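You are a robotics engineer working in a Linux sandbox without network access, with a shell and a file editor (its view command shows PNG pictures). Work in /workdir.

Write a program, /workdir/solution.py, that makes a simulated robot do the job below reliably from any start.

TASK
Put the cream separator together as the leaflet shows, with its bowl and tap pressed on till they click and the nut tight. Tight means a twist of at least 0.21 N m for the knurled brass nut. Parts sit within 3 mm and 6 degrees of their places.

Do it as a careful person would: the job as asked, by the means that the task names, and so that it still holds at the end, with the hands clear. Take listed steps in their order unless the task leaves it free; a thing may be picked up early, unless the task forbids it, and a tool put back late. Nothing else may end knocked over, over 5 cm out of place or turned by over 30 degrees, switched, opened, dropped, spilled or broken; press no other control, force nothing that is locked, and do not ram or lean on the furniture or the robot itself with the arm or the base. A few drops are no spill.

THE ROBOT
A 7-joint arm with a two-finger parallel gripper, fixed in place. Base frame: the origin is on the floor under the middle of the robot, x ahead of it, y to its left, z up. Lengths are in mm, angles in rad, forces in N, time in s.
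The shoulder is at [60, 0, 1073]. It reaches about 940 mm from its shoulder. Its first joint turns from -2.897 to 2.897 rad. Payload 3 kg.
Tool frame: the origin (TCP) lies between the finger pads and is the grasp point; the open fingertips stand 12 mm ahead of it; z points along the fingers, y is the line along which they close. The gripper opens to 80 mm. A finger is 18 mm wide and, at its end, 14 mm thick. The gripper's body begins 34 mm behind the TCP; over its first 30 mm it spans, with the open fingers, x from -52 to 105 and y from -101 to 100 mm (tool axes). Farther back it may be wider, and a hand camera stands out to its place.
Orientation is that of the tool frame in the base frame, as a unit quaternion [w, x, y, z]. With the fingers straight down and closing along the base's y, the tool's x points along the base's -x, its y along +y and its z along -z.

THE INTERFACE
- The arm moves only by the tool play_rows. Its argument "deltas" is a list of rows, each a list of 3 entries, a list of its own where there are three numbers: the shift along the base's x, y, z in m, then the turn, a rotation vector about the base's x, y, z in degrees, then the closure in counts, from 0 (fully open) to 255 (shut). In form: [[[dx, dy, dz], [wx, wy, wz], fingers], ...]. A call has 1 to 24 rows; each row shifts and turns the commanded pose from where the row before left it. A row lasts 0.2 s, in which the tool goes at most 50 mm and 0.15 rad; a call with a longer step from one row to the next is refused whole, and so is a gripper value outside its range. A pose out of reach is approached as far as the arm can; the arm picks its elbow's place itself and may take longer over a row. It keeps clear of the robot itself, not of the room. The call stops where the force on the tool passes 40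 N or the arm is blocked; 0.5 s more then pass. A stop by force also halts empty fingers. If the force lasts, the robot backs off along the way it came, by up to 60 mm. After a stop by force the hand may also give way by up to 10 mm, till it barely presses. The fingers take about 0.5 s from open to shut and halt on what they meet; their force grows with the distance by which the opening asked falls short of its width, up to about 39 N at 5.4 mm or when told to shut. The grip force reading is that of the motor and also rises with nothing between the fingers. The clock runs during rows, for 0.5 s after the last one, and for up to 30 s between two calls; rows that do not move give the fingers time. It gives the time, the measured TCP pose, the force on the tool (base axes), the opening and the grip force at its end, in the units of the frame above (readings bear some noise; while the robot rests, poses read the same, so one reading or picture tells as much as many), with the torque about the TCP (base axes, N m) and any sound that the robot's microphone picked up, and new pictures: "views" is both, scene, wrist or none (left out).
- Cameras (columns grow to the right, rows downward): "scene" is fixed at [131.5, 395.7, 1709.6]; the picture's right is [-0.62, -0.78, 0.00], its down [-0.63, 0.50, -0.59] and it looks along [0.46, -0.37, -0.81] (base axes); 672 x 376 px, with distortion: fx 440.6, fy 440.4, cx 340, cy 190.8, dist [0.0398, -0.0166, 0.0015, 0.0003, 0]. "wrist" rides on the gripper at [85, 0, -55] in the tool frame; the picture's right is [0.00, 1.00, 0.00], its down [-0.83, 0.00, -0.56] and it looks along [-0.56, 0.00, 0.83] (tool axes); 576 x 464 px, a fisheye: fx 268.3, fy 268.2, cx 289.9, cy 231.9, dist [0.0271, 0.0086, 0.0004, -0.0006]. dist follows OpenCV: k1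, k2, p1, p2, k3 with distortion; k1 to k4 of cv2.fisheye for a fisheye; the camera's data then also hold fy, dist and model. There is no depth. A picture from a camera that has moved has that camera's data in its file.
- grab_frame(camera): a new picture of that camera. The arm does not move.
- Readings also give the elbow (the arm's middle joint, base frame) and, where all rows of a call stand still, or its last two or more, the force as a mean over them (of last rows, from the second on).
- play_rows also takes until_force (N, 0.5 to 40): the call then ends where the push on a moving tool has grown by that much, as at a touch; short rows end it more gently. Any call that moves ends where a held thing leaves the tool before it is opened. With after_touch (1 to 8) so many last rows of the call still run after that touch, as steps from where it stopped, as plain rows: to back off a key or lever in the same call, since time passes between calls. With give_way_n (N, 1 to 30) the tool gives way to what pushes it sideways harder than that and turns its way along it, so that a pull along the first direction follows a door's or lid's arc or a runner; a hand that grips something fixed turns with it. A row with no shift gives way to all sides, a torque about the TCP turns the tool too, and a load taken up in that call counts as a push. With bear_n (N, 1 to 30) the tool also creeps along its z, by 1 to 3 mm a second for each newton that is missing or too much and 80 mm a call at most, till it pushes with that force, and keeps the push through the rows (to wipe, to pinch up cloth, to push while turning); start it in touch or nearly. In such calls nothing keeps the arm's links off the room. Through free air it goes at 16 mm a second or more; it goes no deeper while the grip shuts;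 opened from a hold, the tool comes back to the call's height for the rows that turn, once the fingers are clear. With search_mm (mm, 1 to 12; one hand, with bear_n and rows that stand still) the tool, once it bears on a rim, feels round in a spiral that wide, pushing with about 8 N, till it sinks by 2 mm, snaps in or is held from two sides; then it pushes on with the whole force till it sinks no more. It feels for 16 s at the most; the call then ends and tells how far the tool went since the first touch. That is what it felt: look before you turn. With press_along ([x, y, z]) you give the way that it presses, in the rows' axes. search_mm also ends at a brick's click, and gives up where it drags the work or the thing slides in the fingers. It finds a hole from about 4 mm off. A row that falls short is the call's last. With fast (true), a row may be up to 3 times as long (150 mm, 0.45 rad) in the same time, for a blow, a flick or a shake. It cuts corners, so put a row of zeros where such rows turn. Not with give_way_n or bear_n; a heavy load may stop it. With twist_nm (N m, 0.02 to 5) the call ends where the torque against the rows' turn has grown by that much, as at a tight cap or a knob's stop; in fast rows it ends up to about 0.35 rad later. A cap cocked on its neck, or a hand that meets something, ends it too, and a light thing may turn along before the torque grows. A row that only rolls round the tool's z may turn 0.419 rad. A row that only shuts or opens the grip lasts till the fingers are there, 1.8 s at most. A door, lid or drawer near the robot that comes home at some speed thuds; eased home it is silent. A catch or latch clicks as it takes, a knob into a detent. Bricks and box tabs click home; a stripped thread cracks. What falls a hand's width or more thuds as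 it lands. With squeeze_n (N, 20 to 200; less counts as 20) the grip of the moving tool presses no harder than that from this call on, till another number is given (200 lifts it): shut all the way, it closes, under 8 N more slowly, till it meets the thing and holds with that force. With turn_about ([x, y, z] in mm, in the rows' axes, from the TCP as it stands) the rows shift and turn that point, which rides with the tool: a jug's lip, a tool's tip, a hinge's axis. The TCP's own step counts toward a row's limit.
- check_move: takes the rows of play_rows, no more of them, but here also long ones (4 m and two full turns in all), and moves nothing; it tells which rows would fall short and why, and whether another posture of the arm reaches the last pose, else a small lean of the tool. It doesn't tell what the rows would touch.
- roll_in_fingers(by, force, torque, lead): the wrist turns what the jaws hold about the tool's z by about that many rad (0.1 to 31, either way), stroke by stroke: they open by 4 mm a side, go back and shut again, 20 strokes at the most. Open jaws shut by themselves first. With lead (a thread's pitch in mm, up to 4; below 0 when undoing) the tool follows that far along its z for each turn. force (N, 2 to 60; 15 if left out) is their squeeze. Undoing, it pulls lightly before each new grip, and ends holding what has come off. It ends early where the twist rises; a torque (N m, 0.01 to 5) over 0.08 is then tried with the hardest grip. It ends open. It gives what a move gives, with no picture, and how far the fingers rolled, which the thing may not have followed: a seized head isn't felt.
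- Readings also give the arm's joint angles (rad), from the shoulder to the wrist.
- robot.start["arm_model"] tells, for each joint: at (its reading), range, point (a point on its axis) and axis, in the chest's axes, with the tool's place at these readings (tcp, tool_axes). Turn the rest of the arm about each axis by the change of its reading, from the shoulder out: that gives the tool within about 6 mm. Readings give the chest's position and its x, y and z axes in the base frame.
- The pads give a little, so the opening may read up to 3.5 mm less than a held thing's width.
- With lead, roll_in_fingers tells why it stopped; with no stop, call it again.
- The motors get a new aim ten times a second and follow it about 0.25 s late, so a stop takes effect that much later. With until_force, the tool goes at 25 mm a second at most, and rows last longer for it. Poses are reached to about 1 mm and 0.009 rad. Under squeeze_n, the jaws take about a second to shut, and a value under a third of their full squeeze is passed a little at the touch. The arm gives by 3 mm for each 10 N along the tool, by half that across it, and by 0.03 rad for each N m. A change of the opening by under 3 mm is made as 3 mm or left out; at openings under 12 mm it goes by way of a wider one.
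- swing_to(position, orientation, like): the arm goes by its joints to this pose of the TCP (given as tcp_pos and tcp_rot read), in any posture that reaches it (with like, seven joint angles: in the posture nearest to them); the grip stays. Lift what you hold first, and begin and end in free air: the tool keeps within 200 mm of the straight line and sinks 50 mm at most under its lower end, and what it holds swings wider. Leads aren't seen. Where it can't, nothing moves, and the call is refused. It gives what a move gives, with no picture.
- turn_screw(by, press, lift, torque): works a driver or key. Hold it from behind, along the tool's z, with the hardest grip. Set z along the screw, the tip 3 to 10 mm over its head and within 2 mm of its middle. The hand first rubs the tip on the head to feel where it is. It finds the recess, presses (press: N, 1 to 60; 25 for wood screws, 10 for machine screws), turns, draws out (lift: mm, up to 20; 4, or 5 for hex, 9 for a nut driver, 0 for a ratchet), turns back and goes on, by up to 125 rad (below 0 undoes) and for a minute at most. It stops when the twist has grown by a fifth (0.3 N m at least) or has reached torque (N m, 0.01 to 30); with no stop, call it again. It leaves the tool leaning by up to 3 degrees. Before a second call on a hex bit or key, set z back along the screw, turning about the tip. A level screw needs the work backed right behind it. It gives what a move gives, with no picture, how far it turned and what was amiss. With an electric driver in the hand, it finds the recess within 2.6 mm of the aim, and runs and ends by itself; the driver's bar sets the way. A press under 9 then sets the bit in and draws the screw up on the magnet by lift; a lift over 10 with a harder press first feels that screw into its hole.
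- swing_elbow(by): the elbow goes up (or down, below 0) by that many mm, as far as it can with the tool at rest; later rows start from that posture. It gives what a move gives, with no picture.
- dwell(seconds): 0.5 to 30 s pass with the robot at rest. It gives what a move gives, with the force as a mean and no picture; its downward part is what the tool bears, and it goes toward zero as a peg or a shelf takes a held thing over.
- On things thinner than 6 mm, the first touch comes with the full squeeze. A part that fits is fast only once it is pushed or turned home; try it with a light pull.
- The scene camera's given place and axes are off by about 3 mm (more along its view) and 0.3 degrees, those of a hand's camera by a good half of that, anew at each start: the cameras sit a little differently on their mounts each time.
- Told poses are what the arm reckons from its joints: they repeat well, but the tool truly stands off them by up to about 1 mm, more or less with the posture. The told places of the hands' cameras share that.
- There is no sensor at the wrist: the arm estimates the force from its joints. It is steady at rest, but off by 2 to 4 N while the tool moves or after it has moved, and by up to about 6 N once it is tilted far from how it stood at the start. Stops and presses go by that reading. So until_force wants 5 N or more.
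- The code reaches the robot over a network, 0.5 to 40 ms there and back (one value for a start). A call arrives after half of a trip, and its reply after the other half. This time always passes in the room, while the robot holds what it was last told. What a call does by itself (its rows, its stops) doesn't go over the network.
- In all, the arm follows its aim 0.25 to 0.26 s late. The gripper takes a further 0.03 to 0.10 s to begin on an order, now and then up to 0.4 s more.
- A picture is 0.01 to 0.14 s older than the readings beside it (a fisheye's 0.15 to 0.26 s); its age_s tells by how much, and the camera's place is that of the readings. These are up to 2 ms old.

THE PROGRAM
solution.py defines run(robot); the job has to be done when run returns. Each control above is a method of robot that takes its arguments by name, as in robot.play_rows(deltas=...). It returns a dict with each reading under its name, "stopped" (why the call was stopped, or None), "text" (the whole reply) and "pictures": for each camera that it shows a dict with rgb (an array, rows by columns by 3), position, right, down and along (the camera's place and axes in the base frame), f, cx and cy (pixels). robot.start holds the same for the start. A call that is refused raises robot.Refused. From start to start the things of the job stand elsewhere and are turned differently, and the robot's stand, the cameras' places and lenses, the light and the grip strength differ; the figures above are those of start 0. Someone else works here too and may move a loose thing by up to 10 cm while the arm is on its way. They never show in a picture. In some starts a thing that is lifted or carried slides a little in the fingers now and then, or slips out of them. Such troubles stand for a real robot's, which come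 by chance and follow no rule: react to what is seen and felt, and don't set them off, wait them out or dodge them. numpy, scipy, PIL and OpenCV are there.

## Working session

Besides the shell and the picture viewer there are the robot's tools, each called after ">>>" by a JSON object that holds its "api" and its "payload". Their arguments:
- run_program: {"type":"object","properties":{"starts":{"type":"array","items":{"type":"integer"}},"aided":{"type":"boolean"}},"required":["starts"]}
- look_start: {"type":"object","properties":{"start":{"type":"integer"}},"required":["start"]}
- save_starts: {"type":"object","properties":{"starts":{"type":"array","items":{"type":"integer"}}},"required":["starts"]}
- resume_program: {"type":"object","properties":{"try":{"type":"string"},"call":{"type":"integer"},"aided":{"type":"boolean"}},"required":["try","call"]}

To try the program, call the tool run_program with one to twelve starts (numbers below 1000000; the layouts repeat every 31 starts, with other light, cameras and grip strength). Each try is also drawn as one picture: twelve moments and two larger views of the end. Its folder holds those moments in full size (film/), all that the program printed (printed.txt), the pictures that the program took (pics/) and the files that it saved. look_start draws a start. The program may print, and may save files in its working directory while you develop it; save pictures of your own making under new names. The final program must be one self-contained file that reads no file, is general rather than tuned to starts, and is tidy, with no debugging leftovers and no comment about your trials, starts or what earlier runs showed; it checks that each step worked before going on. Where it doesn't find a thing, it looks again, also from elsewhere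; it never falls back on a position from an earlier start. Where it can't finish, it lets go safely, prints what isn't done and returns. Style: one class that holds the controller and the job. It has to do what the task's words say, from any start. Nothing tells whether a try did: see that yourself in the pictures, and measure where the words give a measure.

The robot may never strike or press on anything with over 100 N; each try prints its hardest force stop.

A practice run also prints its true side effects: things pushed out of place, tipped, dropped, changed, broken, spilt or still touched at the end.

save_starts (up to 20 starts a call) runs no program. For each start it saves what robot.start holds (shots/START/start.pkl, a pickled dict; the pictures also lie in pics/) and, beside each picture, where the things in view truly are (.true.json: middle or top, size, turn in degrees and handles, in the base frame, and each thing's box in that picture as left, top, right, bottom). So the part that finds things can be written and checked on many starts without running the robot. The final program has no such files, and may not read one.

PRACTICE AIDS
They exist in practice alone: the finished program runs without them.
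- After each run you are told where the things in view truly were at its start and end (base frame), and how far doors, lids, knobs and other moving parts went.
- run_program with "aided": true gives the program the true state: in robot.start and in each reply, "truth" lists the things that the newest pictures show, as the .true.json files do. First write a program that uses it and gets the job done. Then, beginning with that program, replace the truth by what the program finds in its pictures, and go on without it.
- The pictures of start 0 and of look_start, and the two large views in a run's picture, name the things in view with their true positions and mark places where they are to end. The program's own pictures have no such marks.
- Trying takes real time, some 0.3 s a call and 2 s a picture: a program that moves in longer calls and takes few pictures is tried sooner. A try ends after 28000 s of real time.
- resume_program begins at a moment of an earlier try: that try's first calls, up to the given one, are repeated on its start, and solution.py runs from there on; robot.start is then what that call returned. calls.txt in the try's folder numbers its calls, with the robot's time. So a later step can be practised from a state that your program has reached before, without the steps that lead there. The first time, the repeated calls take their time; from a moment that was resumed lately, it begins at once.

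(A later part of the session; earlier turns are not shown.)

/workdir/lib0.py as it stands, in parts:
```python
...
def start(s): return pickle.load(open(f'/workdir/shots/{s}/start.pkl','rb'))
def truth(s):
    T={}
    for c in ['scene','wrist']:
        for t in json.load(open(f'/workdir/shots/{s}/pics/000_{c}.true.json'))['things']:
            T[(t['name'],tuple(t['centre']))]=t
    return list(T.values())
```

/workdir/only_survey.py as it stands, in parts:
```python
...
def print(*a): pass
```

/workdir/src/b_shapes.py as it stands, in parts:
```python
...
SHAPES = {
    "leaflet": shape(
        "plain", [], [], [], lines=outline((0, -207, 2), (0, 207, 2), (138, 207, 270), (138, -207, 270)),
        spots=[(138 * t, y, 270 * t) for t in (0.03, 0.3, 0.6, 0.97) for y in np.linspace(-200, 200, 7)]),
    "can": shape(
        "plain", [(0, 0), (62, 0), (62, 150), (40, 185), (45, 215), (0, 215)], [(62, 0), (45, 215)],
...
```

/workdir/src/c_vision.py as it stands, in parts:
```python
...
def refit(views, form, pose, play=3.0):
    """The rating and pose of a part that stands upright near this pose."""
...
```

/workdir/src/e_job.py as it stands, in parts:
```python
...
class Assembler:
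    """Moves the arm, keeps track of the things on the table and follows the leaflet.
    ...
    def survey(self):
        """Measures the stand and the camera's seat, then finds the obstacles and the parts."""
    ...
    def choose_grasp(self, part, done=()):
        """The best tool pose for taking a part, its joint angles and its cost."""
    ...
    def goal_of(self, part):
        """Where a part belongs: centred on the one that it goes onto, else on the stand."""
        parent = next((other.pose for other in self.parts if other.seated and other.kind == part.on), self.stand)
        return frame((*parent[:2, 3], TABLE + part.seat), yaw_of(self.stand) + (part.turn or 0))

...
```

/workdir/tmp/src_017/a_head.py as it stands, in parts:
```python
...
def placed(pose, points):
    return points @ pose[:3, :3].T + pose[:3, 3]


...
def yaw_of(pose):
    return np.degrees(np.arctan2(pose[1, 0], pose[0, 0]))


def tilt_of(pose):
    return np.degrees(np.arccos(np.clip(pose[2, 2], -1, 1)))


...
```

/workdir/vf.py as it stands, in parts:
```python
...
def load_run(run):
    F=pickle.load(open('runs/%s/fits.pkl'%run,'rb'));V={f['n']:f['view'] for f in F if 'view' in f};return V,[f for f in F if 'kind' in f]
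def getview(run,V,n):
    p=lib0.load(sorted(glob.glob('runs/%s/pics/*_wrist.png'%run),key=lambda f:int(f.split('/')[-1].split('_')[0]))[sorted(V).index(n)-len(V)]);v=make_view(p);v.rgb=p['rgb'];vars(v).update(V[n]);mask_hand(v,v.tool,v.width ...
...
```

>>> {"api": "run_program", "payload": {"starts": [23,24,25,26,27,28,29,30,13,14,15,18], "aided": true}}

```text
start 23: the program ran to its end; ended at 25 s after 14 calls; force stops 0; side effects: none; picture: runs/018_start23/film.png
truly, at the start (base frame, mm): white cone disc middle [248.0, 572.0, 779.0], turned -50.0 degrees; white cone disc middle [306.0, 501.0, 779.0], turned -50.0 degrees; white cone disc middle [365.0, 431.0, 779.0], turned -50.0 degrees; white cone disc middle [318.0, 631.0, 779.0], turned -50.0 degrees; white cone disc middle [377.0, 560.0, 779.0], turned -50.0 degrees; red top disc middle [436.0, 490.0, 784.0], turned -50.0 degrees; separator bowl hood middle [623.0, 564.0, 769.0], turned 32.0 degrees; blue skim milk spout middle [636.0, 162.0, 753.0], turned 172.0 degrees; yellow cream spout middle [810.0, -47.0, 753.0], turned 109.0 degrees; white float chamber middle [465.0, 340.0, 763.0], turned -42.0 degrees; orange float middle [759.0, 452.0, 751.0], turned 136.0 degrees; separator milk tank middle [937.0, 184.0, 785.0], turned -131.0 degrees; separator bowl base middle [482.0, 674.0, 777.0], turned -121.0 degrees; knurled brass nut middle [538.0, 608.0, 746.0], turned -4.0 degrees; black milk tap middle [387.0, 743.0, 794.0], turned -47.0 degrees; disc holder middle [342.0, 531.0, 768.0], turned -50.0 degrees
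truly, at the end (base frame, mm): white cone disc middle [248.0, 572.0, 779.0], turned -50.0 degrees; white cone disc middle [306.0, 501.0, 779.0], turned -50.0 degrees; white cone disc middle [365.0, 431.0, 779.0], turned -50.0 degrees; white cone disc middle [318.0, 631.0, 779.0], turned -50.0 degrees; white cone disc middle [377.0, 560.0, 779.0], turned -50.0 degrees; red top disc middle [436.0, 490.0, 784.0], turned -50.0 degrees; separator bowl hood middle [623.0, 564.0, 769.0], turned 32.0 degrees; blue skim milk spout middle [636.0, 162.0, 753.0], turned 172.0 degrees; yellow cream spout middle [810.0, -47.0, 753.0], turned 109.0 degrees; white float chamber middle [465.0, 340.0, 763.0], turned -42.0 degrees; orange float middle [759.0, 452.0, 751.0], turned 136.0 degrees; separator milk tank middle [937.0, 184.0, 785.0], turned -131.0 degrees; separator bowl base middle [482.0, 674.0, 777.0], turned -121.0 degrees; knurled brass nut middle [538.0, 608.0, 746.0], turned -4.0 degrees; black milk tap middle [387.0, 743.0, 794.0], turned -47.0 degrees; cream separator crank middle [701.0, 490.0, 777.0], turned to 0.0 degrees (shut 0.0, open 360.0)
truly, parts that move: cream separator crank turns from 0 (shut) to 360 (open) degrees: 0 at the start, 0 to 0 on the way, 0 at the end

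start 24: the program ran to its end; ended at 23 s after 14 calls; force stops 0; side effects: none; picture: runs/018_start24/film.png
truly, at the start (base frame, mm): white cone disc middle [357.0, 506.0, 779.0], turned -88.0 degrees; white cone disc middle [360.0, 414.0, 779.0], turned -88.0 degrees; white cone disc middle [363.0, 322.0, 779.0], turned -88.0 degrees; white cone disc middle [449.0, 508.0, 779.0], turned -88.0 degrees; white cone disc middle [452.0, 416.0, 779.0], turned -88.0 degrees; red top disc middle [454.0, 324.0, 784.0], turned -88.0 degrees; separator bowl hood middle [609.0, 340.0, 769.0], turned -158.0 degrees; blue skim milk spout middle [383.0, 15.0, 753.0], turned 176.0 degrees; yellow cream spout middle [343.0, -276.0, 753.0], turned -156.0 degrees; white float chamber middle [359.0, 192.0, 763.0], turned -99.0 degrees; orange float middle [676.0, 127.0, 751.0], turned 161.0 degrees; separator milk tank middle [591.0, -134.0, 785.0], turned 176.0 degrees; separator bowl base middle [790.0, 471.0, 777.0], turned -88.0 degrees; knurled brass nut middle [691.0, 365.0, 746.0], turned 95.0 degrees; black milk tap middle [605.0, 520.0, 794.0], turned -78.0 degrees; disc holder middle [406.0, 415.0, 768.0], turned -88.0 degrees
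truly, at the end (base frame, mm): white cone disc middle [357.0, 506.0, 779.0], turned -88.0 degrees; white cone disc middle [360.0, 414.0, 779.0], turned -88.0 degrees; white cone disc middle [363.0, 322.0, 779.0], turned -88.0 degrees; white cone disc middle [449.0, 508.0, 779.0], turned -88.0 degrees; white cone disc middle [452.0, 416.0, 779.0], turned -88.0 degrees; red top disc middle [454.0, 324.0, 784.0], turned -88.0 degrees; separator bowl hood middle [609.0, 340.0, 769.0], turned -158.0 degrees; blue skim milk spout middle [383.0, 15.0, 753.0], turned 176.0 degrees; yellow cream spout middle [343.0, -276.0, 753.0], turned -156.0 degrees; white float chamber middle [359.0, 192.0, 763.0], turned -99.0 degrees; orange float middle [676.0, 127.0, 751.0], turned 161.0 degrees; separator milk tank middle [591.0, -134.0, 785.0], turned 176.0 degrees; separator bowl base middle [790.0, 471.0, 777.0], turned -88.0 degrees; knurled brass nut middle [691.0, 365.0, 746.0], turned 95.0 degrees; cream separator crank middle [642.0, 150.0, 777.0], turned to 0.0 degrees (shut 0.0, open 360.0); cream separator leaflet middle [857.0, 123.0, 873.0], turned -91.0 degrees
truly, parts that move: cream separator crank turns from 0 (shut) to 360 (open) degrees: 0 at the start, 0 to 0 on the way, 0 at the end

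start 25: the program ran to its end; ended at 25 s after 14 calls; force stops 0; side effects: none; picture: runs/018_start25/film.png
truly, at the start (base frame, mm): white cone disc middle [99.0, 485.0, 779.0], turned -44.0 degrees; white cone disc middle [166.0, 421.0, 779.0], turned -44.0 degrees; white cone disc middle [232.0, 357.0, 779.0], turned -44.0 degrees; white cone disc middle [163.0, 551.0, 779.0], turned -44.0 degrees; white cone disc middle [229.0, 487.0, 779.0], turned -44.0 degrees; red top disc middle [296.0, 423.0, 784.0], turned -44.0 degrees; separator bowl hood middle [394.0, 718.0, 769.0], turned -133.0 degrees; blue skim milk spout middle [531.0, 143.0, 753.0], turned -123.0 degrees; yellow cream spout middle [649.0, -46.0, 753.0], turned 41.0 degrees; white float chamber middle [409.0, 307.0, 763.0], turned -159.0 degrees; orange float middle [713.0, 255.0, 751.0], turned -40.0 degrees; separator milk tank middle [824.0, 69.0, 785.0], turned 35.0 degrees; separator bowl base middle [503.0, 578.0, 777.0], turned -3.0 degrees; knurled brass nut middle [357.0, 523.0, 746.0], turned 29.0 degrees; black milk tap middle [266.0, 586.0, 794.0], turned -37.0 degrees; cream separator crank middle [631.0, 419.0, 777.0], turned to 0.0 degrees (shut 0.0, open 360.0)
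truly, at the end (base frame, mm): white cone disc middle [99.0, 485.0, 779.0], turned -44.0 degrees; white cone disc middle [166.0, 421.0, 779.0], turned -44.0 degrees; white cone disc middle [232.0, 357.0, 779.0], turned -44.0 degrees; white cone disc middle [163.0, 551.0, 779.0], turned -44.0 degrees; white cone disc middle [229.0, 487.0, 779.0], turned -44.0 degrees; red top disc middle [296.0, 423.0, 784.0], turned -44.0 degrees; separator bowl hood middle [394.0, 718.0, 769.0], turned -133.0 degrees; blue skim milk spout middle [531.0, 143.0, 753.0], turned -123.0 degrees; yellow cream spout middle [649.0, -46.0, 753.0], turned 41.0 degrees; white float chamber middle [409.0, 307.0, 763.0], turned -159.0 degrees; orange float middle [713.0, 255.0, 751.0], turned -40.0 degrees; separator milk tank middle [824.0, 69.0, 785.0], turned 35.0 degrees; separator bowl base middle [503.0, 578.0, 777.0], turned -3.0 degrees; knurled brass nut middle [357.0, 523.0, 746.0], turned 29.0 degrees; black milk tap middle [266.0, 586.0, 794.0], turned -37.0 degrees; cream separator crank middle [631.0, 419.0, 777.0], turned to 0.0 degrees (shut 0.0, open 360.0)
truly, parts that move: cream separator crank turns from 0 (shut) to 360 (open) degrees: 0 at the start, 0 to 0 on the way, 0 at the end

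start 26: the program ran to its end; ended at 23 s after 14 calls; force stops 0; side effects: none; picture: runs/018_start26/film.png
truly, at the start (base frame, mm): white cone disc middle [434.0, 500.0, 779.0], turned -79.0 degrees; white cone disc middle [452.0, 409.0, 779.0], turned -79.0 degrees; white cone disc middle [469.0, 319.0, 779.0], turned -79.0 degrees; white cone disc middle [524.0, 517.0, 779.0], turned -79.0 degrees; white cone disc middle [542.0, 427.0, 779.0], turned -79.0 degrees; red top disc middle [560.0, 337.0, 784.0], turned -79.0 degrees; separator bowl hood middle [723.0, 41.0, 769.0], turned 148.0 degrees; blue skim milk spout middle [426.0, -90.0, 753.0], turned -177.0 degrees; yellow cream spout middle [439.0, -314.0, 753.0], turned -178.0 degrees; white float chamber middle [429.0, 176.0, 763.0], turned -111.0 degrees; orange float middle [607.0, -41.0, 751.0], turned 134.0 degrees; separator milk tank middle [649.0, -237.0, 785.0], turned 1.0 degrees; separator bowl base middle [681.0, 426.0, 777.0], turned 72.0 degrees; knurled brass nut middle [696.0, 265.0, 746.0], turned 54.0 degrees; black milk tap middle [709.0, 549.0, 794.0], turned -114.0 degrees
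truly, at the end (base frame, mm): white cone disc middle [434.0, 500.0, 779.0], turned -79.0 degrees; white cone disc middle [452.0, 409.0, 779.0], turned -79.0 degrees; white cone disc middle [469.0, 319.0, 779.0], turned -79.0 degrees; white cone disc middle [524.0, 517.0, 779.0], turned -79.0 degrees; white cone disc middle [542.0, 427.0, 779.0], turned -79.0 degrees; red top disc middle [560.0, 337.0, 784.0], turned -79.0 degrees; separator bowl hood middle [723.0, 41.0, 769.0], turned 148.0 degrees; blue skim milk spout middle [426.0, -90.0, 753.0], turned -177.0 degrees; yellow cream spout middle [439.0, -314.0, 753.0], turned -178.0 degrees; white float chamber middle [429.0, 176.0, 763.0], turned -111.0 degrees; orange float middle [607.0, -41.0, 751.0], turned 134.0 degrees; separator milk tank middle [649.0, -237.0, 785.0], turned 1.0 degrees; separator bowl base middle [681.0, 426.0, 777.0], turned 72.0 degrees; knurled brass nut middle [696.0, 265.0, 746.0], turned 54.0 degrees; black milk tap middle [709.0, 549.0, 794.0], turned -114.0 degrees; cream separator crank middle [692.0, 100.0, 777.0], turned to 0.0 degrees (shut 0.0, open 360.0)
truly, parts that move: cream separator crank turns from 0 (shut) to 360 (open) degrees: 0 at the start, 0 to 0 on the way, 0 at the end

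start 27: the program ran to its end; ended at 25 s after 14 calls; force stops 0; side effects: none; picture: runs/018_start27/film.png
truly, at the start (base frame, mm): white cone disc middle [136.0, 465.0, 779.0], turned -45.0 degrees; white cone disc middle [202.0, 400.0, 779.0], turned -45.0 degrees; white cone disc middle [268.0, 336.0, 779.0], turned -45.0 degrees; white cone disc middle [201.0, 531.0, 779.0], turned -45.0 degrees; white cone disc middle [266.0, 466.0, 779.0], turned -45.0 degrees; red top disc middle [332.0, 402.0, 784.0], turned -45.0 degrees; separator bowl hood middle [440.0, 646.0, 769.0], turned 27.0 degrees; blue skim milk spout middle [616.0, 171.0, 753.0], turned 126.0 degrees; yellow cream spout middle [690.0, -22.0, 753.0], turned -137.0 degrees; white float chamber middle [419.0, 257.0, 763.0], turned 99.0 degrees; orange float middle [725.0, 345.0, 751.0], turned -163.0 degrees; separator milk tank middle [858.0, 102.0, 785.0], turned -49.0 degrees; separator bowl base middle [544.0, 486.0, 777.0], turned -163.0 degrees; knurled brass nut middle [429.0, 541.0, 746.0], turned 4.0 degrees; black milk tap middle [309.0, 646.0, 794.0], turned -43.0 degrees
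truly, at the end (base frame, mm): white cone disc middle [136.0, 465.0, 779.0], turned -45.0 degrees; white cone disc middle [202.0, 400.0, 779.0], turned -45.0 degrees; white cone disc middle [268.0, 336.0, 779.0], turned -45.0 degrees; white cone disc middle [201.0, 531.0, 779.0], turned -45.0 degrees; white cone disc middle [266.0, 466.0, 779.0], turned -45.0 degrees; red top disc middle [332.0, 402.0, 784.0], turned -45.0 degrees; separator bowl hood middle [440.0, 646.0, 769.0], turned 27.0 degrees; blue skim milk spout middle [616.0, 171.0, 753.0], turned 126.0 degrees; yellow cream spout middle [690.0, -22.0, 753.0], turned -137.0 degrees; white float chamber middle [419.0, 257.0, 763.0], turned 99.0 degrees; orange float middle [725.0, 345.0, 751.0], turned -163.0 degrees; separator milk tank middle [858.0, 102.0, 785.0], turned -49.0 degrees; separator bowl base middle [544.0, 486.0, 777.0], turned -163.0 degrees; knurled brass nut middle [429.0, 541.0, 746.0], turned 4.0 degrees; black milk tap middle [309.0, 646.0, 794.0], turned -43.0 degrees; cream separator crank middle [631.0, 419.0, 777.0], turned to 0.0 degrees (shut 0.0, open 360.0)
truly, parts that move: cream separator crank turns from 0 (shut) to 360 (open) degrees: 0 at the start, 0 to 0 on the way, 0 at the end

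start 28: the program ran to its end; ended at 23 s after 14 calls; force stops 0; side effects: none; picture: runs/018_start28/film.png
truly, at the start (base frame, mm): white cone disc middle [444.0, 542.0, 779.0], turned -90.0 degrees; white cone disc middle [444.0, 450.0, 779.0], turned -90.0 degrees; white cone disc middle [444.0, 358.0, 779.0], turned -90.0 degrees; white cone disc middle [536.0, 542.0, 779.0], turned -90.0 degrees; white cone disc middle [536.0, 450.0, 779.0], turned -90.0 degrees; red top disc middle [536.0, 358.0, 784.0], turned -90.0 degrees; separator bowl hood middle [771.0, 340.0, 769.0], turned -111.0 degrees; blue skim milk spout middle [459.0, 31.0, 753.0], turned -175.0 degrees; yellow cream spout middle [458.0, -229.0, 753.0], turned 174.0 degrees; white float chamber middle [460.0, 222.0, 763.0], turned 73.0 degrees; orange float middle [777.0, 112.0, 751.0], turned 169.0 degrees; separator milk tank middle [665.0, -178.0, 785.0], turned -108.0 degrees; separator bowl base middle [657.0, 369.0, 777.0], turned -179.0 degrees; knurled brass nut middle [542.0, 641.0, 746.0], turned -18.0 degrees; black milk tap middle [708.0, 483.0, 794.0], turned -90.0 degrees; disc holder middle [490.0, 450.0, 768.0], turned -90.0 degrees
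truly, at the end (base frame, mm): white cone disc middle [444.0, 542.0, 779.0], turned -90.0 degrees; white cone disc middle [444.0, 450.0, 779.0], turned -90.0 degrees; white cone disc middle [444.0, 358.0, 779.0], turned -90.0 degrees; white cone disc middle [536.0, 542.0, 779.0], turned -90.0 degrees; white cone disc middle [536.0, 450.0, 779.0], turned -90.0 degrees; red top disc middle [536.0, 358.0, 784.0], turned -90.0 degrees; separator bowl hood middle [771.0, 340.0, 769.0], turned -111.0 degrees; blue skim milk spout middle [459.0, 31.0, 753.0], turned -175.0 degrees; yellow cream spout middle [458.0, -229.0, 753.0], turned 174.0 degrees; white float chamber middle [460.0, 222.0, 763.0], turned 73.0 degrees; orange float middle [777.0, 112.0, 751.0], turned 169.0 degrees; separator milk tank middle [665.0, -178.0, 785.0], turned -108.0 degrees; separator bowl base middle [657.0, 369.0, 777.0], turned -179.0 degrees; knurled brass nut middle [542.0, 641.0, 746.0], turned -18.0 degrees; black milk tap middle [708.0, 483.0, 794.0], turned -90.0 degrees; cream separator crank middle [742.0, 150.0, 777.0], turned to 0.0 degrees (shut 0.0, open 360.0)
truly, parts that move: cream separator crank turns from 0 (shut) to 360 (open) degrees: 0 at the start, 0 to 0 on the way, 0 at the end

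start 29: the program ran to its end; ended at 26 s after 14 calls; force stops 0; side effects: none; picture: runs/018_start29/film.png
truly, at the start (base frame, mm): white cone disc middle [1.0, 626.0, 779.0], turned -45.0 degrees; white cone disc middle [66.0, 561.0, 779.0], turned -45.0 degrees; white cone disc middle [132.0, 496.0, 779.0], turned -45.0 degrees; white cone disc middle [66.0, 692.0, 779.0], turned -45.0 degrees; white cone disc middle [132.0, 626.0, 779.0], turned -45.0 degrees; red top disc middle [197.0, 561.0, 784.0], turned -45.0 degrees; separator bowl hood middle [457.0, 608.0, 769.0], turned 105.0 degrees; blue skim milk spout middle [396.0, 304.0, 753.0], turned -59.0 degrees; yellow cream spout middle [523.0, 128.0, 753.0], turned -135.0 degrees; white float chamber middle [272.0, 437.0, 763.0], turned 177.0 degrees; orange float middle [554.0, 453.0, 751.0], turned -73.0 degrees; separator milk tank middle [758.0, 170.0, 785.0], turned -124.0 degrees; separator bowl base middle [322.0, 655.0, 777.0], turned 71.0 degrees; knurled brass nut middle [91.0, 443.0, 746.0], turned -133.0 degrees; black milk tap middle [210.0, 715.0, 794.0], turned -30.0 degrees; disc holder middle [99.0, 594.0, 768.0], turned -45.0 degrees
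truly, at the end (base frame, mm): white cone disc middle [1.0, 626.0, 779.0], turned -45.0 degrees; white cone disc middle [66.0, 561.0, 779.0], turned -45.0 degrees; white cone disc middle [132.0, 496.0, 779.0], turned -45.0 degrees; white cone disc middle [66.0, 692.0, 779.0], turned -45.0 degrees; white cone disc middle [132.0, 626.0, 779.0], turned -45.0 degrees; red top disc middle [197.0, 561.0, 784.0], turned -45.0 degrees; separator bowl hood middle [457.0, 608.0, 769.0], turned 105.0 degrees; blue skim milk spout middle [396.0, 304.0, 753.0], turned -59.0 degrees; yellow cream spout middle [523.0, 128.0, 753.0], turned -135.0 degrees; white float chamber middle [272.0, 437.0, 763.0], turned 177.0 degrees; orange float middle [554.0, 453.0, 751.0], turned -73.0 degrees; separator milk tank middle [758.0, 170.0, 785.0], turned -124.0 degrees; separator bowl base middle [322.0, 655.0, 777.0], turned 71.0 degrees; knurled brass nut middle [91.0, 443.0, 746.0], turned -133.0 degrees; black milk tap middle [210.0, 715.0, 794.0], turned -30.0 degrees; cream separator crank middle [489.0, 560.0, 777.0], turned to 0.0 degrees (shut 0.0, open 360.0)
truly, parts that move: cream separator crank turns from 0 (shut) to 360 (open) degrees: 0 at the start, 0 to 0 on the way, 0 at the end

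start 30: the program ran to its end; ended at 23 s after 14 calls; force stops 0; side effects: none; picture: runs/018_start30/film.png
truly, at the start (base frame, mm): white cone disc middle [126.0, 497.0, 779.0], turned -52.0 degrees; white cone disc middle [183.0, 424.0, 779.0], turned -52.0 degrees; white cone disc middle [240.0, 352.0, 779.0], turned -52.0 degrees; white cone disc middle [199.0, 553.0, 779.0], turned -52.0 degrees; white cone disc middle [256.0, 481.0, 779.0], turned -52.0 degrees; red top disc middle [313.0, 409.0, 784.0], turned -52.0 degrees; separator bowl hood middle [462.0, 575.0, 769.0], turned -9.0 degrees; blue skim milk spout middle [551.0, 134.0, 753.0], turned 128.0 degrees; yellow cream spout middle [698.0, -64.0, 753.0], turned -136.0 degrees; white float chamber middle [417.0, 232.0, 763.0], turned 22.0 degrees; orange float middle [647.0, 256.0, 751.0], turned -126.0 degrees; separator milk tank middle [843.0, 86.0, 785.0], turned -137.0 degrees; separator bowl base middle [490.0, 717.0, 777.0], turned -178.0 degrees; knurled brass nut middle [303.0, 667.0, 746.0], turned 10.0 degrees; black milk tap middle [381.0, 777.0, 794.0], turned -58.0 degrees; cream separator crank middle [631.0, 419.0, 777.0], turned to 0.0 degrees (shut 0.0, open 360.0)
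truly, at the end (base frame, mm): white cone disc middle [126.0, 497.0, 779.0], turned -52.0 degrees; white cone disc middle [183.0, 424.0, 779.0], turned -52.0 degrees; white cone disc middle [240.0, 352.0, 779.0], turned -52.0 degrees; white cone disc middle [199.0, 553.0, 779.0], turned -52.0 degrees; white cone disc middle [256.0, 481.0, 779.0], turned -52.0 degrees; red top disc middle [313.0, 409.0, 784.0], turned -52.0 degrees; separator bowl hood middle [462.0, 575.0, 769.0], turned -9.0 degrees; blue skim milk spout middle [551.0, 134.0, 753.0], turned 128.0 degrees; yellow cream spout middle [698.0, -64.0, 753.0], turned -136.0 degrees; white float chamber middle [417.0, 232.0, 763.0], turned 22.0 degrees; orange float middle [647.0, 256.0, 751.0], turned -126.0 degrees; separator milk tank middle [843.0, 86.0, 785.0], turned -137.0 degrees; separator bowl base middle [490.0, 717.0, 777.0], turned -178.0 degrees; knurled brass nut middle [303.0, 667.0, 746.0], turned 10.0 degrees; black milk tap middle [381.0, 777.0, 794.0], turned -58.0 degrees; cream separator crank middle [631.0, 419.0, 777.0], turned to 0.0 degrees (shut 0.0, open 360.0)
truly, parts that move: cream separator crank turns from 0 (shut) to 360 (open) degrees: 0 at the start, 0 to 0 on the way, 0 at the end

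start 13: the program ran to its end; ended at 24 s after 14 calls; force stops 0; side effects: none; picture: runs/018_start13/film.png
truly, at the start (base frame, mm): white cone disc middle [241.0, 554.0, 779.0], turned -39.0 degrees; white cone disc middle [313.0, 496.0, 779.0], turned -39.0 degrees; white cone disc middle [385.0, 439.0, 779.0], turned -39.0 degrees; white cone disc middle [299.0, 625.0, 779.0], turned -39.0 degrees; white cone disc middle [371.0, 568.0, 779.0], turned -39.0 degrees; red top disc middle [443.0, 511.0, 784.0], turned -39.0 degrees; separator bowl hood middle [575.0, 560.0, 769.0], turned 3.0 degrees; blue skim milk spout middle [655.0, 230.0, 753.0], turned 133.0 degrees; yellow cream spout middle [760.0, 44.0, 753.0], turned 22.0 degrees; white float chamber middle [438.0, 282.0, 763.0], turned 164.0 degrees; orange float middle [760.0, 470.0, 751.0], turned 67.0 degrees; separator milk tank middle [918.0, 199.0, 785.0], turned -54.0 degrees; separator bowl base middle [224.0, 710.0, 777.0], turned 19.0 degrees; knurled brass nut middle [491.0, 668.0, 746.0], turned 69.0 degrees; black milk tap middle [452.0, 770.0, 794.0], turned -12.0 degrees; disc holder middle [342.0, 532.0, 768.0], turned -39.0 degrees
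truly, at the end (base frame, mm): white cone disc middle [241.0, 554.0, 779.0], turned -39.0 degrees; white cone disc middle [313.0, 496.0, 779.0], turned -39.0 degrees; white cone disc middle [385.0, 439.0, 779.0], turned -39.0 degrees; white cone disc middle [299.0, 625.0, 779.0], turned -39.0 degrees; white cone disc middle [371.0, 568.0, 779.0], turned -39.0 degrees; red top disc middle [443.0, 511.0, 784.0], turned -39.0 degrees; separator bowl hood middle [575.0, 560.0, 769.0], turned 3.0 degrees; blue skim milk spout middle [655.0, 230.0, 753.0], turned 133.0 degrees; yellow cream spout middle [760.0, 44.0, 753.0], turned 22.0 degrees; white float chamber middle [438.0, 282.0, 763.0], turned 164.0 degrees; orange float middle [760.0, 470.0, 751.0], turned 67.0 degrees; separator milk tank middle [918.0, 199.0, 785.0], turned -54.0 degrees; separator bowl base middle [224.0, 710.0, 777.0], turned 19.0 degrees; knurled brass nut middle [491.0, 668.0, 746.0], turned 69.0 degrees; black milk tap middle [452.0, 770.0, 794.0], turned -12.0 degrees; cream separator crank middle [702.0, 489.0, 777.0], turned to 0.0 degrees (shut 0.0, open 360.0)
truly, parts that move: cream separator crank turns from 0 (shut) to 360 (open) degrees: 0 at the start, 0 to 0 on the way, 0 at the end

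start 14: the program ran to its end; ended at 23 s after 14 calls; force stops 0; side effects: none; picture: runs/018_start14/film.png
truly, at the start (base frame, mm): white cone disc middle [268.0, 579.0, 779.0], turned -87.0 degrees; white cone disc middle [273.0, 487.0, 779.0], turned -87.0 degrees; white cone disc middle [278.0, 396.0, 779.0], turned -87.0 degrees; white cone disc middle [360.0, 585.0, 779.0], turned -87.0 degrees; white cone disc middle [365.0, 493.0, 779.0], turned -87.0 degrees; red top disc middle [370.0, 401.0, 784.0], turned -87.0 degrees; separator bowl hood middle [645.0, 251.0, 769.0], turned 160.0 degrees; blue skim milk spout middle [336.0, 49.0, 753.0], turned 92.0 degrees; yellow cream spout middle [296.0, -148.0, 753.0], turned 176.0 degrees; white float chamber middle [283.0, 275.0, 763.0], turned -87.0 degrees; orange float middle [592.0, 107.0, 751.0], turned -147.0 degrees; separator milk tank middle [516.0, -169.0, 785.0], turned -111.0 degrees; separator bowl base middle [595.0, 402.0, 777.0], turned -1.0 degrees; knurled brass nut middle [641.0, 480.0, 746.0], turned -111.0 degrees; black milk tap middle [581.0, 592.0, 794.0], turned -123.0 degrees; disc holder middle [319.0, 490.0, 768.0], turned -87.0 degrees
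truly, at the end (base frame, mm): white cone disc middle [268.0, 579.0, 779.0], turned -87.0 degrees; white cone disc middle [273.0, 487.0, 779.0], turned -87.0 degrees; white cone disc middle [278.0, 396.0, 779.0], turned -87.0 degrees; white cone disc middle [360.0, 585.0, 779.0], turned -87.0 degrees; white cone disc middle [365.0, 493.0, 779.0], turned -87.0 degrees; red top disc middle [370.0, 401.0, 784.0], turned -87.0 degrees; separator bowl hood middle [645.0, 251.0, 769.0], turned 160.0 degrees; blue skim milk spout middle [336.0, 49.0, 753.0], turned 92.0 degrees; yellow cream spout middle [296.0, -148.0, 753.0], turned 176.0 degrees; white float chamber middle [283.0, 275.0, 763.0], turned -87.0 degrees; orange float middle [592.0, 107.0, 751.0], turned -147.0 degrees; separator milk tank middle [516.0, -169.0, 785.0], turned -111.0 degrees; separator bowl base middle [595.0, 402.0, 777.0], turned -1.0 degrees; cream separator crank middle [592.0, 200.0, 777.0], turned to 0.0 degrees (shut 0.0, open 360.0); cream separator leaflet middle [817.0, 264.0, 873.0], turned -90.0 degrees; disc holder middle [319.0, 490.0, 768.0], turned -87.0 degrees
truly, parts that move: cream separator crank turns from 0 (shut) to 360 (open) degrees: 0 at the start, 0 to 0 on the way, 0 at the end

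start 15: the program ran to its end; ended at 24 s after 14 calls; force stops 0; side effects: none; picture: runs/018_start15/film.png
truly, at the start (base frame, mm): white cone disc middle [378.0, 602.0, 779.0], turned -119.0 degrees; white cone disc middle [333.0, 521.0, 779.0], turned -119.0 degrees; white cone disc middle [289.0, 441.0, 779.0], turned -119.0 degrees; white cone disc middle [458.0, 557.0, 779.0], turned -119.0 degrees; white cone disc middle [414.0, 477.0, 779.0], turned -119.0 degrees; red top disc middle [370.0, 396.0, 784.0], turned -119.0 degrees; separator bowl hood middle [637.0, 95.0, 769.0], turned -19.0 degrees; blue skim milk spout middle [327.0, 31.0, 753.0], turned 159.0 degrees; yellow cream spout middle [323.0, -214.0, 753.0], turned -178.0 degrees; white float chamber middle [340.0, 252.0, 763.0], turned -94.0 degrees; orange float middle [504.0, 54.0, 751.0], turned -25.0 degrees; separator milk tank middle [543.0, -126.0, 785.0], turned -100.0 degrees; separator bowl base middle [611.0, 325.0, 777.0], turned 160.0 degrees; knurled brass nut middle [444.0, 295.0, 746.0], turned 124.0 degrees; black milk tap middle [585.0, 641.0, 794.0], turned -69.0 degrees; disc holder middle [374.0, 499.0, 768.0], turned -119.0 degrees
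truly, at the end (base frame, mm): white cone disc middle [378.0, 602.0, 779.0], turned -119.0 degrees; white cone disc middle [333.0, 521.0, 779.0], turned -119.0 degrees; white cone disc middle [289.0, 441.0, 779.0], turned -119.0 degrees; white cone disc middle [458.0, 557.0, 779.0], turned -119.0 degrees; white cone disc middle [414.0, 477.0, 779.0], turned -119.0 degrees; red top disc middle [370.0, 396.0, 784.0], turned -119.0 degrees; separator bowl hood middle [637.0, 95.0, 769.0], turned -19.0 degrees; blue skim milk spout middle [327.0, 31.0, 753.0], turned 159.0 degrees; yellow cream spout middle [323.0, -214.0, 753.0], turned -178.0 degrees; white float chamber middle [340.0, 252.0, 763.0], turned -94.0 degrees; orange float middle [504.0, 54.0, 751.0], turned -25.0 degrees; separator milk tank middle [543.0, -126.0, 785.0], turned -100.0 degrees; separator bowl base middle [611.0, 325.0, 777.0], turned 160.0 degrees; knurled brass nut middle [444.0, 295.0, 746.0], turned 124.0 degrees; cream separator crank middle [592.0, 200.0, 777.0], turned to 0.0 degrees (shut 0.0, open 360.0); cream separator leaflet middle [803.0, 220.0, 873.0], turned -89.0 degrees
truly, parts that move: cream separator crank turns from 0 (shut) to 360 (open) degrees: 0 at the start, 0 to 0 on the way, 0 at the end

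start 18: the program ran to its end; ended at 23 s after 14 calls; force stops 0; side effects: none; picture: runs/018_start18/film.png
truly, at the start (base frame, mm): white cone disc middle [302.0, 614.0, 779.0], turned -80.0 degrees; white cone disc middle [319.0, 524.0, 779.0], turned -80.0 degrees; white cone disc middle [336.0, 433.0, 779.0], turned -80.0 degrees; white cone disc middle [393.0, 631.0, 779.0], turned -80.0 degrees; white cone disc middle [410.0, 541.0, 779.0], turned -80.0 degrees; red top disc middle [426.0, 450.0, 784.0], turned -80.0 degrees; separator bowl hood middle [642.0, 248.0, 769.0], turned 2.0 degrees; blue skim milk spout middle [407.0, 38.0, 753.0], turned 91.0 degrees; yellow cream spout middle [309.0, -192.0, 753.0], turned -179.0 degrees; white float chamber middle [334.0, 229.0, 763.0], turned 94.0 degrees; orange float middle [574.0, 73.0, 751.0], turned -95.0 degrees; separator milk tank middle [533.0, -191.0, 785.0], turned -171.0 degrees; separator bowl base middle [598.0, 354.0, 777.0], turned -87.0 degrees; knurled brass nut middle [414.0, 328.0, 746.0], turned 128.0 degrees; black milk tap middle [544.0, 646.0, 794.0], turned -62.0 degrees; cream separator crank middle [592.0, 200.0, 777.0], turned to 0.1 degrees (shut 0.0, open 360.0)
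truly, at the end (base frame, mm): white cone disc middle [302.0, 614.0, 779.0], turned -80.0 degrees; white cone disc middle [319.0, 524.0, 779.0], turned -80.0 degrees; white cone disc middle [336.0, 433.0, 779.0], turned -80.0 degrees; white cone disc middle [393.0, 631.0, 779.0], turned -80.0 degrees; white cone disc middle [410.0, 541.0, 779.0], turned -80.0 degrees; red top disc middle [426.0, 450.0, 784.0], turned -80.0 degrees; separator bowl hood middle [642.0, 248.0, 769.0], turned 2.0 degrees; blue skim milk spout middle [407.0, 38.0, 753.0], turned 91.0 degrees; yellow cream spout middle [309.0, -192.0, 753.0], turned -179.0 degrees; white float chamber middle [334.0, 229.0, 763.0], turned 94.0 degrees; orange float middle [574.0, 73.0, 751.0], turned -95.0 degrees; separator milk tank middle [533.0, -191.0, 785.0], turned -171.0 degrees; separator bowl base middle [598.0, 354.0, 777.0], turned -87.0 degrees; knurled brass nut middle [414.0, 328.0, 746.0], turned 128.0 degrees; black milk tap middle [544.0, 646.0, 794.0], turned -62.0 degrees; cream separator crank middle [592.0, 200.0, 777.0], turned to 0.1 degrees (shut 0.0, open 360.0)
truly, parts that move: cream separator crank turns from 0 (shut) to 360 (open) degrees: 0.1 at the start, 0.1 to 0.1 on the way, 0.1 at the end
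```

```bash
cd /workdir && cat > t_sv.py <<'E'
from vf import *
NM={'white cone disc':'white disc','red top disc':'red disc','separator bowl hood':'hood','blue skim milk spout':'blue spout','yellow cream spout':'yellow spout','white float chamber':'chamber','orange float':'float','separator milk tank':'tank','separator bowl base':'base','knurled brass nut':'nut','black milk tap':'tap'}
def offline(s,run=None):
    run=run or [r for r in ('018_start%d'%s,'017_start%d'%s,'014_start%d'%s) if os.path.exists('runs/'+r)][0]
    V,F=load_run(run);ns=sorted(V);A=Assembler(SimpleNamespace(start=lib0.start(s%31)));it=iter(ns)
    def lf(*a):
        v=getview(run,V,next(it));v.wide=True;v.wood=A.wood;return v
    A.look_from=lf;A.survey();return A,len(ns)-len(list(it))
def load(s):
    A=Assembler(SimpleNamespace(start=lib0.start(s%31)));vars(A).update(pickle.load(open('tmp/sv_%d.pkl'%s,'rb')))
    for p in A.parts: p.form=SHAPES[p.kind]
    return A
if __name__=='__main__':
  for s in map(int,sys.argv[1:]):
    t0=time.time();A,n=offline(s);line=''
    pickle.dump({k:v for k,v in vars(A).items() if k not in('robot','reading','look_from')},open('tmp/sv_%d.pkl'%s,'wb'))
    worst=0
    for t in lib0.truth(s):
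        if t['name'] not in NM: continue
        k=NM[t['name']];c=np.array(t['centre'][:2]);ps=[p.pose for p in A.parts if p.kind==k and p.pose is not None]
        if 'spout' in k:
            e=np.linalg.norm(placed(ps[0],np.array([28.5 if 'blue' in k else 35,0,0]))[:2]-c);line+=' %s %.0f/%.2f'%(k[:4],(yaw_of(ps[0])-t['yaw'])%180-90,refit(A.views,SHAPES[k],ps[0])[0])
        else: e=min(np.linalg.norm(p[:2,3]-c) for p in ps) if ps else 999
        if e>5: line+=' !!%s %.0f'%(k,e)
        worst=max(worst,e)
    print(s,'views',n,'stand',A.stand[:2,3].round(),round(yaw_of(A.stand)),'worst %.1f'%worst,line,'%.0fs'%(time.time()-t0),flush=True)
E
(python3 t_sv.py $(seq 0 2 30) > tmp/o1 2>&1 &  python3 t_sv.py $(seq 1 2 29) > tmp/o2 2>&1; wait); cat tmp/o1 tmp/o2 | sort -n
```

```text
0 views 7 stand [ 730. -100.] 0 worst 1.4  blue 0/0.90 yell -1/0.87 18s
1 views 7 stand [657. 304.] 45 worst 2.4  blue 0/0.90 yell 0/0.85 14s
2 views 7 stand [551. 269.] 45 worst 1.4  blue -0/0.92 yell -0/0.88 17s
3 views 7 stand [552. 268.] 45 worst 2.0  blue -0/0.91 yell 1/0.87 17s
4 views 7 stand [623. 268.] 45 worst 2.6  blue -0/0.92 yell 0/0.87 17s
5 views 7 stand [481. 410.] 45 worst 1.8  blue -0/0.92 yell 0/0.88 17s
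6 views 7 stand [530. 150.] 0 worst 2.1  blue -0/0.92 yell 0/0.90 19s
7 views 7 stand [586. 446.] 45 worst 3.1  blue 0/0.90 yell -0/0.87 20s
8 views 7 stand [481. 410.] 45 worst 1.1  blue 0/0.90 yell 1/0.83 18s
9 views 7 stand [410. 480.] 45 worst 2.2  blue 0/0.91 yell -1/0.90 17s
10 views 7 stand [622. 269.] 45 worst 1.8  blue 1/0.89 yell 0/0.89 16s
11 views 7 stand [622. 410.] 45 worst 1.6  blue 0/0.92 yell 1/0.88 15s
12 views 7 stand [410. 481.] 45 worst 1.6  blue 0/0.90 yell 0/0.90 16s
13 views 7 stand [622. 411.] 45 worst 5.8  blue 0/0.90 yell 0/0.84 !!yellow spout 6 16s
14 views 7 stand [479. 200.] 0 worst 2.5  blue 1/0.90 yell -1/0.57 15s
15 views 7 stand [480. 200.] 0 worst 1.3  blue -0/0.90 yell -1/0.73 15s
16 views 7 stand [411. 480.] 45 worst 1.9  blue -0/0.90 yell 0/0.90 16s
17 views 7 stand [ 679. -201.] 0 worst 2.5  blue -0/0.89 yell 0/0.87 17s
18 views 7 stand [480. 200.] 0 worst 2.0  blue -0/0.90 yell -0/0.71 16s
19 views 11 stand [480. 300.] 0 worst 7.3  blue -0/0.92 yell -0/0.90 !!tap 7 32s
20 views 7 stand [622. 411.] 45 worst 1.5  blue -0/0.91 yell 0/0.86 16s
21 views 7 stand [552. 410.] 45 worst 1.7  blue -0/0.92 yell 0/0.87 19s
22 views 7 stand [411. 480.] 45 worst 2.4  blue -0/0.89 yell 1/0.86 16s
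23 views 7 stand [622. 411.] 45 worst 2.6  blue 1/0.89 yell -1/0.85 17s
24 views 7 stand [530. 150.] 0 worst 2.1  blue 0/0.92 yell -1/0.86 16s
25 views 7 stand [552. 340.] 45 worst 2.2  blue 0/0.92 yell 0/0.86 18s
26 views 7 stand [579. 100.] 0 worst 2.6  blue 1/0.92 yell -1/0.88 17s
27 views 7 stand [551. 339.] 45 worst 1.4  blue 0/0.91 yell 1/0.87 14s
28 views 7 stand [630. 150.] 0 worst 1.9  blue 0/0.92 yell 1/0.87 15s
29 views 7 stand [411. 481.] 45 worst 2.3  blue -0/0.92 yell -0/0.89 15s
30 views 7 stand [551. 339.] 45 worst 2.1  blue -0/0.91 yell 0/0.87 13s
```

```bash
cd /workdir && cat > t_plan4.py <<'E'
from t_sv import *
for s in map(int,sys.argv[1:]):
    A=load(s);line='';t0=time.time()
    for i,p in enumerate(A.parts):
        g,j,c=A.choose_grasp(p);c0=A.choose_grasp(p,A.parts[:i])[2] if 0 else c
        if c>45: line+=' %s@%s %.0f t%.0f q4=%.2f'%(p.kind,placed(np.linalg.inv(A.stand),p.pose[:3,3])[:2].round().astype(int).tolist(),c,180-tilt_of(g),j[3])
        p.pose=A.goal_of(p);p.seated=True
    print(s,'d%.0f'%np.linalg.norm(A.stand[:2,3]-[60,0]),'wall %.0f'%(-(A.wall[0].inverse@A.stand)[1,3]-50),line,flush=True)
E
(python3 t_plan4.py $(seq 0 2 30) > tmp/o1 2>&1 &  python3 t_plan4.py $(seq 1 2 29) > tmp/o2 2>&1; wait); cat tmp/o1 tmp/o2 | sort -n
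```

```text
0 d678 wall 619 
1 d670 wall 662  nut@[185, 328] 53 t12 q4=0.69 float@[151, 40] 56 t24 q4=0.67
2 d560 wall 607 
3 d560 wall 660 
4 d623 wall 585 
5 d587 wall 670 
6 d493 wall 580 
7 d689 wall 578  base@[183, 252] 69 t36 q4=0.66 float@[60, -118] 1080 t24 q4=1.00
8 d588 wall 590 
9 d594 wall 595  nut@[79, 423] 56 t24 q4=0.96
10 d623 wall 589 
11 d696 wall 608  float@[104, -165] 1477 t36 q4=0.95
12 d595 wall 636 
13 d696 wall 654  float@[142, -55] 2674 t24 q4=0.71
14 d465 wall 551  blue spout@[-173, -153] 3951 t0 q4=3.03
15 d465 wall 601  nut@[-36, 95] 78 t24 q4=2.11
16 d595 wall 566 
17 d651 wall 563  float@[145, -156] 1100 t36 q4=0.66
18 d465 wall 605 
19 d516 wall 640  nut@[-42, 480] 87 t36 q4=0.85 yellow spout@[-159, -379] 1694 t0 q4=2.89 tap@[71, 449] 47 t36 q4=0.76
20 d696 wall 544  base@[169, 335] 1142 t36 q4=0.73 nut@[153, 182] 56 t24 q4=0.90 float@[149, 31] 1690 t36 q4=0.80
21 d640 wall 568  tap@[202, 387] 3980 t0 q4=0.90
22 d594 wall 559 
23 d696 wall 561  float@[128, -69] 1952 t36 q4=0.78
24 d493 wall 529  float@[146, -23] 1143 t36 q4=1.82
25 d598 wall 584  chamber@[-124, 78] 1350 t0 q4=2.48
26 d529 wall 608 
27 d597 wall 548 
28 d589 wall 652 
29 d595 wall 551  chamber@[-129, 66] 1150 t0 q4=2.41
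30 d597 wall 589 
```

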